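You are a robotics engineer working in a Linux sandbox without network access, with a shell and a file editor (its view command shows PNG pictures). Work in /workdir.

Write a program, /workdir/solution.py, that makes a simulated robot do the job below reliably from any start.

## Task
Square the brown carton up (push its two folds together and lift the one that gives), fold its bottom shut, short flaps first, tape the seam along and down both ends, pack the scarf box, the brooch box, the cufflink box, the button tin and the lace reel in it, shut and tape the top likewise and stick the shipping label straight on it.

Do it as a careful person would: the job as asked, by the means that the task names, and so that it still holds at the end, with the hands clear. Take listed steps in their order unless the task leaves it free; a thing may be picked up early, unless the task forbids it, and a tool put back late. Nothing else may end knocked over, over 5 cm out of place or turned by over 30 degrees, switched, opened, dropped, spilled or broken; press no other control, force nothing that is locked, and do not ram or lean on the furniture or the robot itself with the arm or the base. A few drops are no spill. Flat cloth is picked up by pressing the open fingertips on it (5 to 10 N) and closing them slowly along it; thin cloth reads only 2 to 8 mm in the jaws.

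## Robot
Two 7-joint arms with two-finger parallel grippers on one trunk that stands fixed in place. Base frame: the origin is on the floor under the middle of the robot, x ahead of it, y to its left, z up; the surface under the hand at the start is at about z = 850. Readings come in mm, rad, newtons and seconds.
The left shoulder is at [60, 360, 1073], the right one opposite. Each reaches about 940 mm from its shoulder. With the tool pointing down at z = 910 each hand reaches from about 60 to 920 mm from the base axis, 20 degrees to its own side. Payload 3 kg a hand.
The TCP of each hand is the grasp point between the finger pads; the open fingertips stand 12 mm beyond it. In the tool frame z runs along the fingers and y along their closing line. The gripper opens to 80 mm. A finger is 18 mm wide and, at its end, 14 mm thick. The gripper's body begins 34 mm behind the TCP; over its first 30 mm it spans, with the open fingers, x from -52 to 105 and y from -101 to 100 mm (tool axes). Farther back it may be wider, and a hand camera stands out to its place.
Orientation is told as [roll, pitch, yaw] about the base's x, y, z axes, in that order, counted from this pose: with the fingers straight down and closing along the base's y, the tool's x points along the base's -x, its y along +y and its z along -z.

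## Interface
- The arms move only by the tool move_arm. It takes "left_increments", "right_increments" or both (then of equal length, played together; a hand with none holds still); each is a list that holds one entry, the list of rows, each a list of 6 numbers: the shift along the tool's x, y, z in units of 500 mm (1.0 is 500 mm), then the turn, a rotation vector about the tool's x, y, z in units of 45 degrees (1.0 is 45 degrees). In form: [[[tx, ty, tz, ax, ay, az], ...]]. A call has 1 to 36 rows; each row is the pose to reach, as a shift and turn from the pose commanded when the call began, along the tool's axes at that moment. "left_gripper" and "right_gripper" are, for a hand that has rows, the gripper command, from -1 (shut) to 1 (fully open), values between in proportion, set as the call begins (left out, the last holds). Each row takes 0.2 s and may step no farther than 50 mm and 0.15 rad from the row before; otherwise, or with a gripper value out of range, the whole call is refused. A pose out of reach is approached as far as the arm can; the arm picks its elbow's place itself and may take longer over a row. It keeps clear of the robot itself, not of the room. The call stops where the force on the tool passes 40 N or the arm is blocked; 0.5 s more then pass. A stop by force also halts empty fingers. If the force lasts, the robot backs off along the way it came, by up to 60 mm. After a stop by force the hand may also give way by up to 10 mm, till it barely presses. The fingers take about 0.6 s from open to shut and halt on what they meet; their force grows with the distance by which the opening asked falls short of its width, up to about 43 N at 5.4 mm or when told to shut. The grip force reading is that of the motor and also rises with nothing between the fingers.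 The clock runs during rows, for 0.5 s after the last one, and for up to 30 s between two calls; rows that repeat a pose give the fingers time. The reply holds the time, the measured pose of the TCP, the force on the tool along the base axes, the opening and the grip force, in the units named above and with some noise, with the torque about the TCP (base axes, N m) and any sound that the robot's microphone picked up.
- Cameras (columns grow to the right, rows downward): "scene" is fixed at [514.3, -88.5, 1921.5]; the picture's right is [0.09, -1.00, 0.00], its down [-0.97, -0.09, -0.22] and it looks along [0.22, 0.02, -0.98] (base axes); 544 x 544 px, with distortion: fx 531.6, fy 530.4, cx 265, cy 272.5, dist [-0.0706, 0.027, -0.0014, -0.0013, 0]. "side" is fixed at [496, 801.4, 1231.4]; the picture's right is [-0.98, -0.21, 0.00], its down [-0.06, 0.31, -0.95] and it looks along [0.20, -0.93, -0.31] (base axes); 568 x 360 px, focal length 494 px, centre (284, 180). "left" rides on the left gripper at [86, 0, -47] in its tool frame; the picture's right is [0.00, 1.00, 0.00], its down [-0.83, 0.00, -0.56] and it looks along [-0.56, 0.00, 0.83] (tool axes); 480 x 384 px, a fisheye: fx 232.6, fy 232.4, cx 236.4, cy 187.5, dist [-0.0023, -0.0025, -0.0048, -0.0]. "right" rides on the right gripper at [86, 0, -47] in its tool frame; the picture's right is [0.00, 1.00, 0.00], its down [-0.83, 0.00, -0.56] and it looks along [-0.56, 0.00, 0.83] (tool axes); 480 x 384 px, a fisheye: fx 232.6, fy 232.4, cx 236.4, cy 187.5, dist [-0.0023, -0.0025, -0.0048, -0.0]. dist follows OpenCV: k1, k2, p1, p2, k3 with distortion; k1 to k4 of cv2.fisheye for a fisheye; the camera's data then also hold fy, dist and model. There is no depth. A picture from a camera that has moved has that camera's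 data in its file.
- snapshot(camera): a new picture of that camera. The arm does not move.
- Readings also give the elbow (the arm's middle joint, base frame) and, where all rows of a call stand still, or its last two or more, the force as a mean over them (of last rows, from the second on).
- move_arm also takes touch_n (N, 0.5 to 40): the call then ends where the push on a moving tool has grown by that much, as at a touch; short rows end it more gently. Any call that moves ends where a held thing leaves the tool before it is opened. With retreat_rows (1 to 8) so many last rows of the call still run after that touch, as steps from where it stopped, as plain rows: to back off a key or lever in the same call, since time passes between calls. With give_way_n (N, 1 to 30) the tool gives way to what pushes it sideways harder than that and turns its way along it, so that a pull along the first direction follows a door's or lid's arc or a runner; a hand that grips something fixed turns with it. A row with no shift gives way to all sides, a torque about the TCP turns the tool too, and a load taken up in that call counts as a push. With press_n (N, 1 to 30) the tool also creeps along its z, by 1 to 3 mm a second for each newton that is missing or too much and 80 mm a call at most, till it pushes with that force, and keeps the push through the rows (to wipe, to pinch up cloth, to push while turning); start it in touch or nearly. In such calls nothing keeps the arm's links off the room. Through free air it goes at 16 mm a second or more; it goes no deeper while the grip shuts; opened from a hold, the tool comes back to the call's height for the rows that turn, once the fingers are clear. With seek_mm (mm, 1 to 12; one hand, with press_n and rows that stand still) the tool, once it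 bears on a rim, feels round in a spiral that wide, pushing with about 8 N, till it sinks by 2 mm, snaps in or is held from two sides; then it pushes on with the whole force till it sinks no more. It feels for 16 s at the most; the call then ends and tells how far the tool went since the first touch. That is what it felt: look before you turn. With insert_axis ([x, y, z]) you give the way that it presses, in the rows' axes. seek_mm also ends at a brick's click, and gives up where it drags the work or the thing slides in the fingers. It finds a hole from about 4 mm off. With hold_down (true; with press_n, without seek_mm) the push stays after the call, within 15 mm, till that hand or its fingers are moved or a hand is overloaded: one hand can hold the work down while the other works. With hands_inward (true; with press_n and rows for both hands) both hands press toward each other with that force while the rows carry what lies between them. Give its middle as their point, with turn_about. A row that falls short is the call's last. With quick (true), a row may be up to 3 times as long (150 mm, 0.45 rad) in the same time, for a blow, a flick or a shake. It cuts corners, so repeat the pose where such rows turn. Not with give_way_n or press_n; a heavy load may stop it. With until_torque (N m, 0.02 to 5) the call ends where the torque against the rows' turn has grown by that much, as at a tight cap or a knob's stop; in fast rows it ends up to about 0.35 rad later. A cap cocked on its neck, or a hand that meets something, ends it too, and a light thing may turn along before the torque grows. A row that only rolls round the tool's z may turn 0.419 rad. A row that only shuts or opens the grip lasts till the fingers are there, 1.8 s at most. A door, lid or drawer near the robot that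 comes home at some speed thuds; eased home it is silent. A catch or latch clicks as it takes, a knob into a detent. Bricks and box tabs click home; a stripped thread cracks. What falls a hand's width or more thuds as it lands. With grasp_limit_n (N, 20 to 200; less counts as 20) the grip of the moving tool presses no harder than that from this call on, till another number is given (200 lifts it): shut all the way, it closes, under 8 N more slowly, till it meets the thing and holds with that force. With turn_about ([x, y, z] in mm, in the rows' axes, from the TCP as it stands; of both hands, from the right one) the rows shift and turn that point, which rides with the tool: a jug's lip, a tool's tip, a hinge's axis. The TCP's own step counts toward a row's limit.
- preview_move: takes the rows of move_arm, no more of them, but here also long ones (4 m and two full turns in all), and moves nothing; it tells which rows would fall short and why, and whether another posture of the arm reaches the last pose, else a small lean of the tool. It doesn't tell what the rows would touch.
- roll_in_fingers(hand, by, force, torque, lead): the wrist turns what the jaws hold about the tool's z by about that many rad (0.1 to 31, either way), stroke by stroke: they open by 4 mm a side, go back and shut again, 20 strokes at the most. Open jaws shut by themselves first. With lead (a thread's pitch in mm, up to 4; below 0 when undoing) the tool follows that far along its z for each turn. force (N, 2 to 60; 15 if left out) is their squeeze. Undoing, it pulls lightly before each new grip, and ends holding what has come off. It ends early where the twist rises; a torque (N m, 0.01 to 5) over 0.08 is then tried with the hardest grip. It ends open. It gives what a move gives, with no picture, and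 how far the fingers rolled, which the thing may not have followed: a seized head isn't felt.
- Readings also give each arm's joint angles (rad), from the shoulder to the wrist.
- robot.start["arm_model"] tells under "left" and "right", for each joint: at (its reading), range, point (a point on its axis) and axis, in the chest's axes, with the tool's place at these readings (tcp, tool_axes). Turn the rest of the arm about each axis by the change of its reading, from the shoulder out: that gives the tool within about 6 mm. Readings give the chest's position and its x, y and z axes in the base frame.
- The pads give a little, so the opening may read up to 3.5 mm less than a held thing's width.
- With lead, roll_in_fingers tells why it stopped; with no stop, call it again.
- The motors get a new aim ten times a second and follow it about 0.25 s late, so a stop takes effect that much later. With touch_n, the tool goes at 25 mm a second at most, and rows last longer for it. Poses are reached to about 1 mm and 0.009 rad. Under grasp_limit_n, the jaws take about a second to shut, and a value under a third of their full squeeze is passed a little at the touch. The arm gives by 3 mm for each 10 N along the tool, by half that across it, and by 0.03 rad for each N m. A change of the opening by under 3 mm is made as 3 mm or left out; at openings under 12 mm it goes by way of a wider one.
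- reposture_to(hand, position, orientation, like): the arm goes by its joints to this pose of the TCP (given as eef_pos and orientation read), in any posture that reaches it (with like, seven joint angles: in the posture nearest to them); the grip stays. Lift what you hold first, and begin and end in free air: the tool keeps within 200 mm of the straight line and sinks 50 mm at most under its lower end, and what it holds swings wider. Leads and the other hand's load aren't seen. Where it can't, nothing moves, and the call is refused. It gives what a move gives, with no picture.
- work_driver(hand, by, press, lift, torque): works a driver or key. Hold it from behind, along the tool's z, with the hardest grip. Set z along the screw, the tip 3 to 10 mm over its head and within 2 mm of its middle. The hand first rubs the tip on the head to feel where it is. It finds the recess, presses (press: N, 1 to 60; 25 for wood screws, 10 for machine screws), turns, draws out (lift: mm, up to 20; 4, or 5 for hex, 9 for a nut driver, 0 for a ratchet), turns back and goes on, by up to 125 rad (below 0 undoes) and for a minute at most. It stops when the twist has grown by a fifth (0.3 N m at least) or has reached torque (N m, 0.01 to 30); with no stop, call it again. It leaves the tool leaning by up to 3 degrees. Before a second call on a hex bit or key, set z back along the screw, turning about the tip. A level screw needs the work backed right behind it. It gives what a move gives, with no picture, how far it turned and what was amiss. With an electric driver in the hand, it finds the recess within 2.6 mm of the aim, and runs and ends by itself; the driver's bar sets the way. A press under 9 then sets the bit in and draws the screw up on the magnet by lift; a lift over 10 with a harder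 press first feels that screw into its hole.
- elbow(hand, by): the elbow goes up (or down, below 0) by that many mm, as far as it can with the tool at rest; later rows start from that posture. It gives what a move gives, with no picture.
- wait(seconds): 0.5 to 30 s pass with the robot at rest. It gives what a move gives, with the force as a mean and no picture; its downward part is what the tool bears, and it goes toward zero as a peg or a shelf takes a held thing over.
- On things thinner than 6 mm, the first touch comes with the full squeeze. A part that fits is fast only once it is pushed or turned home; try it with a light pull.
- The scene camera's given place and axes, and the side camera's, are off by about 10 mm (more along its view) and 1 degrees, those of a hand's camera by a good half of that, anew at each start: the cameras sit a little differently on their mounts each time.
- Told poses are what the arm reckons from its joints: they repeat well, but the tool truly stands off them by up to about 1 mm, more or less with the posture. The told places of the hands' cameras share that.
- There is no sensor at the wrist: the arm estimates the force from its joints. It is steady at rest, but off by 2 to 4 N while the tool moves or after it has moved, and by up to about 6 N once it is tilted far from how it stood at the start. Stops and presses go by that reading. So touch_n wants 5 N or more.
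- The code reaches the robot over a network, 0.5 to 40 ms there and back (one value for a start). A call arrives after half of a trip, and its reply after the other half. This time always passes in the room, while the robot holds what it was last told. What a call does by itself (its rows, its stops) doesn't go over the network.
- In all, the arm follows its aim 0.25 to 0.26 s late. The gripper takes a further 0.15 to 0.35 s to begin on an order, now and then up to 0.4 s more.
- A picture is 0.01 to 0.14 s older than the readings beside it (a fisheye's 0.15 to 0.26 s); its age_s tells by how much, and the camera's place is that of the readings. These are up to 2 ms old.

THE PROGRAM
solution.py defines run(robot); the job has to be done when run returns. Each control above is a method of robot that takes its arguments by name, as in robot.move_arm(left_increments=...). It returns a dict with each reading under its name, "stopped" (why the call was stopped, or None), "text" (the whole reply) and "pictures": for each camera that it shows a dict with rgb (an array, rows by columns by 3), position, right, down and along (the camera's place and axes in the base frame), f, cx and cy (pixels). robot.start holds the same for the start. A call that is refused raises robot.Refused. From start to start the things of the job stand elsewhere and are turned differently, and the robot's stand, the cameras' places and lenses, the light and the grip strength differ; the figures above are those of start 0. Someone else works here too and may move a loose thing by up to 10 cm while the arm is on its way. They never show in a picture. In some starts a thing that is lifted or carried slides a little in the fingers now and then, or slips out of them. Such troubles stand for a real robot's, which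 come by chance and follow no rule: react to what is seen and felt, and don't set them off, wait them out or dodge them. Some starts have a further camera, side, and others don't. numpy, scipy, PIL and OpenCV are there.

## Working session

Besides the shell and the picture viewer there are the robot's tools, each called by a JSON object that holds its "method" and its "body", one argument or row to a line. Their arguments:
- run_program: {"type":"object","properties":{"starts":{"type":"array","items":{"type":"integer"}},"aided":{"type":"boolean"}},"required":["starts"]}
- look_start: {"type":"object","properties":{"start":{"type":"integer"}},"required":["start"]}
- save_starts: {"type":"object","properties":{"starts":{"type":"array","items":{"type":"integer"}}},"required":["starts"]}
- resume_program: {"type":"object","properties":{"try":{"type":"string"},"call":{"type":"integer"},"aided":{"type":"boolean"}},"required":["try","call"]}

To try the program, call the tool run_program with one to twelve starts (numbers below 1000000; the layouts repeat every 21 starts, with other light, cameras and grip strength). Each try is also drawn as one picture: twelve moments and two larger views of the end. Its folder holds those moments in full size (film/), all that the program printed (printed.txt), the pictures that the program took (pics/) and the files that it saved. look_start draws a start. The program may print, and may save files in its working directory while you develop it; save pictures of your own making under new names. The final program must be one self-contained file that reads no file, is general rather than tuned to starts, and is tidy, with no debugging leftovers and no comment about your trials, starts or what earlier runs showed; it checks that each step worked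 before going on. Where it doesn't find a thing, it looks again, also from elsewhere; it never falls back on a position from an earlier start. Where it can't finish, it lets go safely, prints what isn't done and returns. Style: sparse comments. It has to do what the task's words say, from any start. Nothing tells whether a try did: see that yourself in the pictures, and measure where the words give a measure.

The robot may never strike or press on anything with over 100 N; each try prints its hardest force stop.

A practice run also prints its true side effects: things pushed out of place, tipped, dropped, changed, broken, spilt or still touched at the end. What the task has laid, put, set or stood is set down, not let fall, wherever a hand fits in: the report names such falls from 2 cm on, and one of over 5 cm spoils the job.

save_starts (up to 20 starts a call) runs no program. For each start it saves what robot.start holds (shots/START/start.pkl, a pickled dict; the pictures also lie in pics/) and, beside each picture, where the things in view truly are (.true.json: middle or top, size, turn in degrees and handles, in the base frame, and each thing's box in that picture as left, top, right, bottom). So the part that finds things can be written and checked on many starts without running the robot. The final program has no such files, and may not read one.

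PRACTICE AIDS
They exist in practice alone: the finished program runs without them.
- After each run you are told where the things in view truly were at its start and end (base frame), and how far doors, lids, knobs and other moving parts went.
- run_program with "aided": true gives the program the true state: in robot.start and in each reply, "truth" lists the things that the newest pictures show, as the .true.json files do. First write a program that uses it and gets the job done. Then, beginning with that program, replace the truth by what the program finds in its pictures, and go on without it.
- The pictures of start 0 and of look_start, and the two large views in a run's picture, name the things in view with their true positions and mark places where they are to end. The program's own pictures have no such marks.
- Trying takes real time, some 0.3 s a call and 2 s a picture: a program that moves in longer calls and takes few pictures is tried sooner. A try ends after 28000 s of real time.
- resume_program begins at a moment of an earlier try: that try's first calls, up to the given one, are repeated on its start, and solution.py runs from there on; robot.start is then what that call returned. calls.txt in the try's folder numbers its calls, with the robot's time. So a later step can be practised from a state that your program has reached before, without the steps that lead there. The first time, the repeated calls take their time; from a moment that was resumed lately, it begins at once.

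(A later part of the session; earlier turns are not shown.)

```bash
cd /workdir && for e in 8 19 22 25 26 28 29 30 31; do echo "== e$e"; grep -v '^$' exp/e$e.py | cut -c1-220; done; cat dry.py t3.py | cut -c1-200
```

```text
== e8
def main(A):
    see(A)
    edge = 585
    B = pose(vec(edge + 115, -40, 850), rot(Z, -20))
    B0 = pose(vec(edge + 115, -40, 850), rot(Z, 15))
    stand_up(A, flat(A), true_front(A)[1], B0); see(A)
    set_square(A, B0, B); see(A)
    fold_short(A, box(A), RIM_DOWN); see(A)
== e19
HANDLE = pose(vec(-48, -16, -1), DOWN)
ROLLER, ROLLER_R = vec(142, -47, 0), 12.0
def chk(A, tag, hands=HANDS):
    tell(A, tag, hands); tt(A)
    if A.last["stopped"]: raise Failed("stop")
def take_gun(A, G):
    aside = shifted(G, vec(-20, 70, 0))
    A.ready("right", pose(vec(*(G @ HANDLE)[:2, 3] - (40, -30), 1160), (G @ HANDLE)[:3, :3]))
    A.go("right", shifted(G @ HANDLE, 70 * Z), grip=45)
    A.go("right", shifted(G @ HANDLE, 23 * Z), step=15, hold=1)
    A.grip("right", 0)
    A.go("right", shifted(aside @ HANDLE, 25 * Z), step=10, hold=1)
    A.grip("right", 45)
    A.go("right", aside @ HANDLE, step=5, hold=1)
    A.grip("right", 0); chk(A, "gripped", ["right"]); gun_truth(A)
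    A.go("right", shifted(aside @ HANDLE, 30 * Z), step=8)
    return aside
def rolling(B, x, z, slope):
    ex, ey = X * cos(slope) - Z * sin(slope), X * sin(slope) + Z * cos(slope)
    R = np.column_stack([ex, ey, -Y])
    return B @ pose(vec(x, 0, z) - R @ ROLLER, R) @ HANDLE
def main(A):
    B, top = pose(vec(701.1, -38.2, 850), rot(Z, -16.9)), RIM_DOWN + CARD
    end = LONG / 2 + CARD
    ahead, side = B[:3, 0], B[:3, 1]
    def aside(z): return leaning(apply(B, vec(-10, 62, top + z)), side, 55, corner=vec(9, 0, 12))
    def rl(tag):
        G = inv(B) @ A.at("right") @ inv(HANDLE); p = apply(G, ROLLER) - vec(-end, 0, top)
        b = inv(B) @ true_box(A)
        print(tag, "roller", p, "F", A.force("right") @ B[:3, :3], "L", A.force("left") @ B[:3, :3], "box", b[:2, 3], [l for l in A.last["text"].split("\n") if "heard" in l])
        if A.last["stopped"]: raise Failed("stop")
    A.go("left", aside(-7), step=5, hold=1); rl("press")
    for x, a in ((-80, 52), (-100, 47), (-108, 45)):
        A.go("right", rolling(B, x, top + 8, a), step=6, hold=1); rl(x)
    for a in (25, 50, 75, 90):
        A.go("right", rolling(B, -end + 5 - 8 * sin(a), top - 2 + 9 * cos(a), 45 - a / 9), step=3, hold=1); rl(f"edge {a}")
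    for d in (10, 20, 40, 60):
        A.go("right", rolling(B, -end - 3, top - d, 35), step=4, hold=1); rl(d)
    for d in (12, 20, 30, 40, 60, 90):
        A.go("right", rolling(B, -end - d, top - 60, 35), step=5, hold=1); rl(f"off {d}")
    A.go("right", [rolling(B, -end - 90, top, 45), shifted(rolling(B, -end - 60, top + 60, 60), -200 * side)], step=15, hold=1); rl("away")
    keep(A, "side")
    A.go("left", aside(60), step=15); chk(A, "free")
    A.go("left", cam_pose(apply(B, vec(-90, 0, top)), 200, -30, 40)); keep(A, "left"); see(A)
== e22
def main(A):
    B, top = pose(vec(705.5, -39.6, 850), rot(Z, -15)), RIM_DOWN + CARD
    ahead, side = B[:3, 0], B[:3, 1]
    A.go("right", shifted(A.cmd["right"], vec(0, -150, 0)))
    for lean in (0, 15, 30, 45, 55):
        def at(x, z): return leaning(apply(B, vec(x, 45, top + z)), side, lean, corner=vec(9, 0, 12))
        A.go("left", at(0, 20), grip=80)
        A.go("left", at(0, -5), step=5, hold=1); a = true_box(A); f = A.force("left") @ B[:3, :3]
        A.go("left", at(15, -5), step=3, hold=1); b = true_box(A); g = A.force("left") @ B[:3, :3]
        A.go("left", at(0, -5), step=3, hold=1); c = true_box(A); h = A.force("left") @ B[:3, :3]
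        print(lean, (b - a)[:3, 3] @ B[:3, :3], (c - a)[:3, 3] @ B[:3, :3], f, g, h)
        A.go("left", at(0, 20))
== e25
def main(A):
    B0 = pose(vec(700, -39.7, 850), rot(Z, -1.5))
    B = pose(vec(700, -40, 850), rot(Z, -20))
    splay_top(A, B0, B)
    for n, c in zip(THINGS, ((686,278),(765,220),(776,315),(847,210),(859,305))):
        pack(A, B, n, pose(vec(*c, 858 + THINGS[n][0][2]), rot(Z, 83)))
        keep(A, "left")
    A.go("left", shifted(A.cmd["left"], vec(-100, 200, 0)))
    see(A)
    for t in A.truth:
        if t["name"] in THINGS: print(t["name"], apply(inv(B), t["centre"]), t["yaw"], t["tilt"])
== e26
def main(A):
    B = pose(vec(700, -40, 850), rot(Z, -20))
    retake_top(A, B); see(A)
    fold_flaps(A, B, RIM_UP); see(A)
== e28
def inhand(A, tag):
    g = [t for t in A.last.get("truth") or [] if "tape" in t["name"]]
    H = inv(A.at("right"))
    for t in g:
        c, h = apply(H, t["centre"]), apply(H, t["handles"][0])
        print(tag, "centre", c, "handle", h, "droop", round(math.degrees(math.atan2((c - h)[2], -(c - h)[0])), 1), t["tilt"], "F", A.force("right"), "T", np.array(A.last["right_torque"]) * 100, "grip", A.last["right_gras
def main(A):
    keep(A, "right"); A.last = A.robot.wait(seconds=0.5); inhand(A, "gripped")
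    A.go("right", shifted(A.cmd["right"], 30 * Z), step=8); inhand(A, "lifted")
    A.go("right", shifted(A.cmd["right"], vec(-20, 0, 90)), step=25); inhand(A, "higher")
    A.last = A.robot.wait(seconds=5); inhand(A, "waited"); keep(A, "right")
    A.grip("right", 0, grasp_limit_n=30); inhand(A, "30")
    A.grip("right", 0, grasp_limit_n=25); inhand(A, "25")
    A.grip("right", 0, grasp_limit_n=20); inhand(A, "20")
    A.last = A.robot.wait(seconds=3); inhand(A, "20")
    A.go("right", [shifted(A.cmd["right"], -30 * Z), A.cmd["right"]] * 3); inhand(A, "shaken"); keep(A, "right")
    print([t for t in A.truth if "tape" in t["name"]])
== e29
def lab(A, tag):
    tell(A, tag, ["right"])
    print("   ", [{k: v for k, v in t.items() if k not in ("box", "name")} for t in A.last.get("truth") or [] if "label" in t["name"]])
def main(A):
    see(A)
    B = box(A)
    G = pose(vec(788, -426, 879), rot(Z, -3))
    take_gun(A, G)
    tape_seam(A, B, RIM_UP + CARD, 42)
    put_gun(A, G)
    A.go("left", shifted(A.cmd["left"], vec(-100, 150, 80)))
    see(A)
    L = pose(vec(984, -318, 925), rot(Z, 1))
    T = label_grip(L, 40)
    A.go("right", [shifted(A.cmd["right"], 80 * Z), shifted(T, vec(-70, 0, 120))], grip=30); say(A)
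    keep(A, "right")
    A.go("right", [shifted(T, vec(-30, 0, 10)), T], step=10, hold=1); keep(A, "right"); lab(A, "at")
    A.grip("right", 0); keep(A, "right"); lab(A, "grip")
    A.go("right", shifted(T, vec(-10, 0, 20)), step=5); keep(A, "right"); lab(A, "up")
    A.go("right", shifted(T, vec(-20, 0, 60)), step=8); keep(A, "right"); lab(A, "up")
    A.go("right", shifted(T, vec(-60, 0, 150)), step=15); keep(A, "right"); lab(A, "up"); keep(A, "scene")
== e30
def lab(A, tag):
    tell(A, tag, ["right"])
    print("   ", [[t[k] for k in ("centre", "yaw", "tilt", "foot_top_z")] for t in A.last.get("truth") or [] if "shipping" in t["name"]])
def main(A):
    B = pose(vec(701, -37.8, 850), rot(Z, -18.3))
    L = B @ pose(vec(-5, -30, 106.5))
    def hold(pitch, x, z):
        R = aim(vec(cos(pitch), 0, -sin(pitch)), -Y)
        return L @ pose(vec(-19 + x, 10, z) - R @ vec(0, 0, 32), R)
    A.go("right", [shifted(hold(30, 0, 100), vec(0, -100, 30)), hold(30, 0, 100)], step=25); keep(A, "right"); lab(A, "over"); say(A)
    A.go("right", hold(30, 0, 70), step=10); keep(A, "right"); lab(A, "70")
    A.go("right", hold(32, 0, 45), step=6); keep(A, "right"); lab(A, "45")
    A.go("right", hold(40, 0, 22), step=6); keep(A, "right"); lab(A, "22")
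    A.go("right", hold(50, 0, 3), step=4); keep(A, "right"); lab(A, "3")
    A.go("right", hold(50, 0, -4), step=3); lab(A, "-4")
    A.go("right", hold(50, 0, 1), step=3)
    A.grip("right", 14); keep(A, "right"); lab(A, "open")
    A.go("right", shifted(A.cmd["right"], -30 * A.cmd["right"][:3, 2]), step=5); keep(A, "right"); lab(A, "back")
    A.go("right", shifted(A.cmd["right"], -60 * A.cmd["right"][:3, 2]), step=10); keep(A, "right"); lab(A, "back")
== e31
def main(A):
    B, top = pose(vec(701, -37.8, 850), rot(Z, -18.3)), 106.5
    L = B @ pose(vec(-5, -30, 105))
    dab = lambda x, z: L @ pose(vec(x, 0, z + 12), DOWN)
    A.go("right", dab(-45, 60), grip=30)
    for x in (-45, 0, 45):
        A.go("right", [dab(x, 8), dab(x, -4)], step=6, hold=1); tell(A, x, ["right"])
        A.go("right", dab(x, 8))
    A.go("right", shifted(A.cmd["right"], vec(-100, -250, 150)))
    P = lambda x, y, z, yaw: pose(vec(x, y, z), rot(Z, yaw) @ DOWN)
    A.ready("left", P(520, 120, 1150, -20))
    A.go("left", cam_pose(apply(B, vec(-110, 0, top - 30)), 170, -25, 35)); keep(A, "left")
    A.go("left", [P(600, 120, 1150, -60), P(720, 40, 1100, -130), pose(vec(850, -20, 1020), aim(vec(.55, -.25, -.8), vec(1, -0.1, 0)))]); keep(A, "left"); say(A)
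    A.go("left", [P(720, 40, 1150, -130), P(660, 120, 1200, -60)]); see(A)
"""exec after dev.py: a kinematics-only robot."""
import traceback
def hand_boxes(w):
    return [((-20,20),(-100,100),(-100,-34)),((-52,-30),(-17,17),(-82,-42)),((76,110),(-17,17),(-80,-45)),((-42,42),(-42,42),(-230,-105)),
            ((-9,9),(w/2,w/2+14),(-34,12)),((-9,9),(-w/2-14,-w/2),(-34,12))]
def box_pts(b):
    g=[np.linspace(lo,hi,max(2,int((hi-lo)/12)+1)) for lo,hi in b]
    return np.stack(np.meshgrid(*g),-1).reshape(-1,3)
def box_dist(b,P):
    b=np.array(b,float); d=np.maximum(b[:,0]-P,P-b[:,1])
    return (np.linalg.norm(np.maximum(d,0),axis=1)+np.minimum(d.max(1),0)).min()
PARTS=["bar","black","cam","wrist","f1","f2"]
def hands_gap(Tl,wl,Tr,wr):
    M=inv(Tl)@Tr
    if np.linalg.norm(M[:3,3])>330: return (99,"")
    return min((box_dist(a,apply(M,box_pts(b))),PARTS[i]+"/"+PARTS[j]) for i,a in enumerate(hand_boxes(wl)) for j,b in enumerate(hand_boxes(wr)))
class Fake:
    class Refused(Exception): pass
    near = 22
    def __init__(s, q=None):
        s.q = {h: np.array(S0[h+"_joint angles"]) if not q else np.array(q[i], float) for i, h in enumerate(HANDS)}
        s.T = {h: CH[h].forward(s.q[h])[0] for h in HANDS}
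        s.w = {h: 80.0 for h in HANDS}; s.clock = 0; s.calls = 0
        s.start = dict(S0); s.start.update(s.reply())
    def reply(s):
        r = {"clock": s.clock, "stopped": None, "text": ""}
        for h in HANDS:
            r[h+"_eef_pos"] = s.T[h][:3,3].tolist(); r[h+"_orientation"] = Rotation.from_matrix(s.T[h][:3,:3] @ DOWN).as_euler("xyz").tolist()
            r[h+"_force"] = [0,0,0]; r[h+"_torque"] = [0,0,0]; r[h+"_grip_width"] = s.w[h]; r[h+"_joint angles"] = s.q[h].tolist()
        return r
    def where(s):
        return [f"{f.name}:{f.lineno}:{f.line[:60]}" for f in traceback.extract_stack() if f.filename.endswith('.py') and 'a_base' not in f.filename and 'dry' not in f.filename][-1]
    def move_arm(s, **k):
        s.calls += 1
        path = {h: [s.T[h]] for h in HANDS}; qs = {h: [s.q[h]] for h in HANDS}
        for h in HANDS:
            if h+"_increments" not in k: continue
            T0 = s.T[h]; worst = 0; q4 = 9; lim = (9, 0)
            rows = k[h+"_increments"][0]
            for r in rows:
                s.T[h] = T0 @ pose(np.array(r[:3])*500, Rotation.from_rotvec(np.array(r[3:])*math.pi/4).as_matrix())
                path[h].append(s.T[h])
                s.q[h], e = CH[h].solve(s.T[h], s.q[h], margin=0.02); worst = max(worst, e); q4 = min(q4, s.q[h][3]); qs[h].append(s.q[h])
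                m = np.minimum(s.q[h]-CH[h].low, CH[h].high-s.q[h]); m[3] = 9; lim = min(lim, (m.min(), m.argmin()+1))
            if h+"_gripper" in k: s.w[h] = max(3.4, 40*(k[h+"_gripper"]+1))
            if worst > 2 or q4 < 0.62 or lim[0] < 0.06: print(f"  !! {h} miss {worst:.0f} q4 {q4:.2f} j{lim[1]} {lim[0]:.2f}", s.T[h][:3,3].round(), s.q[h].round(1), s.where())
        n = len(rows)
        g = min(hands_gap(path["left"][min(i, len(path["left"])-1)], s.w["left"], path["right"][min(i, len(path["right"])-1)], s.w["right"]) for i in range(n, 0, -2))
        if g[0] < s.near: print(f"  ~~ hands {g[0]:.0f} {g[1]}", s.where())
        if s.near > 0:
            from types import SimpleNamespace as NS
            g = min((*arms_gap(NS(q={h: qs[h][min(i, len(qs[h])-1)] for h in HANDS}, T={h: path[h][min(i, len(qs[h])-1)] for h in HANDS}, w=s.w, gun=s.gun)), i, n) for i in range(n, 0, -3))
            if g[0] < s.near: print(f"  ~~ arms {g[0]:.0f} {g[1]} row {g[2]}/{g[3]}", s.where())
        s.clock += 0.2*len(rows)+0.5
        return s.reply()
    def reposture_to(s, hand, position, orientation, like=None):
        s.T[hand] = pose(position, Rotation.from_euler("xyz", orientation).as_matrix() @ DOWN)
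        s.q[hand], e = CH[hand].solve(s.T[hand], like if like is not None else s.q[hand], rounds=200)
        if e > 2: print("  !! reposture", hand, round(e), s.where())
        s.clock += 3
        return s.reply()
    def wait(s, seconds): s.clock += seconds; return s.reply()
def tell(*a, **k): pass
tt = see = keep = gun_truth = chk = rl = tell
def say(*a): pass
def arm_balls(h, q):
    T, P, Ax = CH[h].forward(q); z = T[:3, 2]; out = []
    def cap(a, b, r, name): out.extend((a + (b - a) * t, r, name) for t in np.linspace(0, 1, max(2, int(np.linalg.norm(b - a) / 30) + 1)))
    w = P[5]; fore = unit(Ax[4] * np.sign(np.dot(Ax[4], w - P[3])))
    cap(P[1], P[3], 65, "upper"); cap(P[3] - 60 * Ax[3], P[3] + 60 * Ax[3], 65, "elbow"); cap(w - 380 * fore, w - 200 * fore, 58, "fore")
    s = PADDLE * Ax[5]
    cap(w - 200 * fore + 65 * s, w + 90 * s, 38, "paddle"); cap(w, w + 75 * s, 55, "j6")
    cap(w, T[:3, 3] - 210 * z, 48, "link6"); cap(T[:3, 3] - 250 * z, T[:3, 3] - 140 * z, 48, "j7")
    return out
def hand_cloud(T, w, gun):
    P = np.vstack([box_pts(b) for b in hand_boxes(w)])
    if gun:
        G = np.vstack([box_pts(b) for b in (((-153, -33), (-27, -5), (-17, 17)), ((-19, 91), (-47, 62), (-29, 29)), ((91, 154), (-59, 10), (-29, 29)))])
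        P = np.vstack([P, apply(inv(HANDLE), G)])
    return apply(T, P)
def arms_gap(s):
    balls = {h: arm_balls(h, s.q[h]) for h in HANDS}; best = (99, "")
    for h, o in (HANDS, HANDS[::-1]):
        cloud = hand_cloud(s.T[o], s.w[o], o == "right" and s.gun)
        C = np.array([b[0] for b in balls[o]]); Rr = np.array([b[1] for b in balls[o]])
        for c, r, n in balls[h]:
            best = min(best, (np.linalg.norm(cloud - c, axis=1).min() - r, f"{h} {n}/hand"))
            d = np.linalg.norm(C - c, axis=1) - r - Rr
            best = min(best, (d.min(), f"{h} {n}/{balls[o][d.argmin()][2]}"))
    if s.gun:
        M = inv(s.T["left"]); cloud = apply(M, hand_cloud(s.T["right"], 22, True))
        best = min(best, *[(box_dist(b, cloud), "left " + n + "/gun") for b, n in zip(hand_boxes(s.w["left"]), PARTS)])
    return best
PADDLE = -1; Fake.gun = False

def use(f): exec(compile(open(f).read(), f, 'exec'), globals())
def cam_pose(target, dist, az, el, roll=0):
    d = vec(cos(el)*cos(az), cos(el)*sin(az), -sin(el)); c = target - d*dist; h = vec(cos(az), sin(az), 0)
    side = rot(d, roll) @ np.cross(Z, h); z = rot(side, 34.1) @ d; R = aim(z, rot(side, 90) @ z)
    return pose(c - R @ vec(86, 0, -47), R)
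exec(open('dev.py').read()); exec(open('dry.py').read())
box=lambda A:B
print=lambda *a,p=print:None if str(a[0])=="middle" or "black/bar fold" in str(a[0]) else p(*a)
for c,rim in (((700,-40),RIM_UP),((700,-40),RIM_DOWN),((650,-40),RIM_UP),((650,-70),RIM_DOWN),((640,-90),RIM_UP)):
    print(c,rim)
    B=pose(vec(*c,850),rot(Z,float(sys.argv[1])))
    A=Arms(Fake([[0.1,0.6,0.4,1.4,-0.3,1.2,0.6],[0.1,0.3,0.3,1.9,-0.1,1.,0.5]])); Fake.near=-99; Fake.gun=False
    A.move(flap_grip(B,rim,1,0,-33),flap_grip(B,rim,-1,-70,-36,radius=105),grips={"left":0,"right":40})
    Fake.near=14
    fold_flaps(A,B,rim); print(A.joints("left").round(1),A.joints("right").round(1))
    G = pose(vec(788, -426, 879), rot(Z, -3))
    take_gun(A,G); Fake.gun=True
    tape_seam(A,B,rim+CARD); put_gun(A,G); print(A.joints("left").round(1),A.joints("right").round(1))
```

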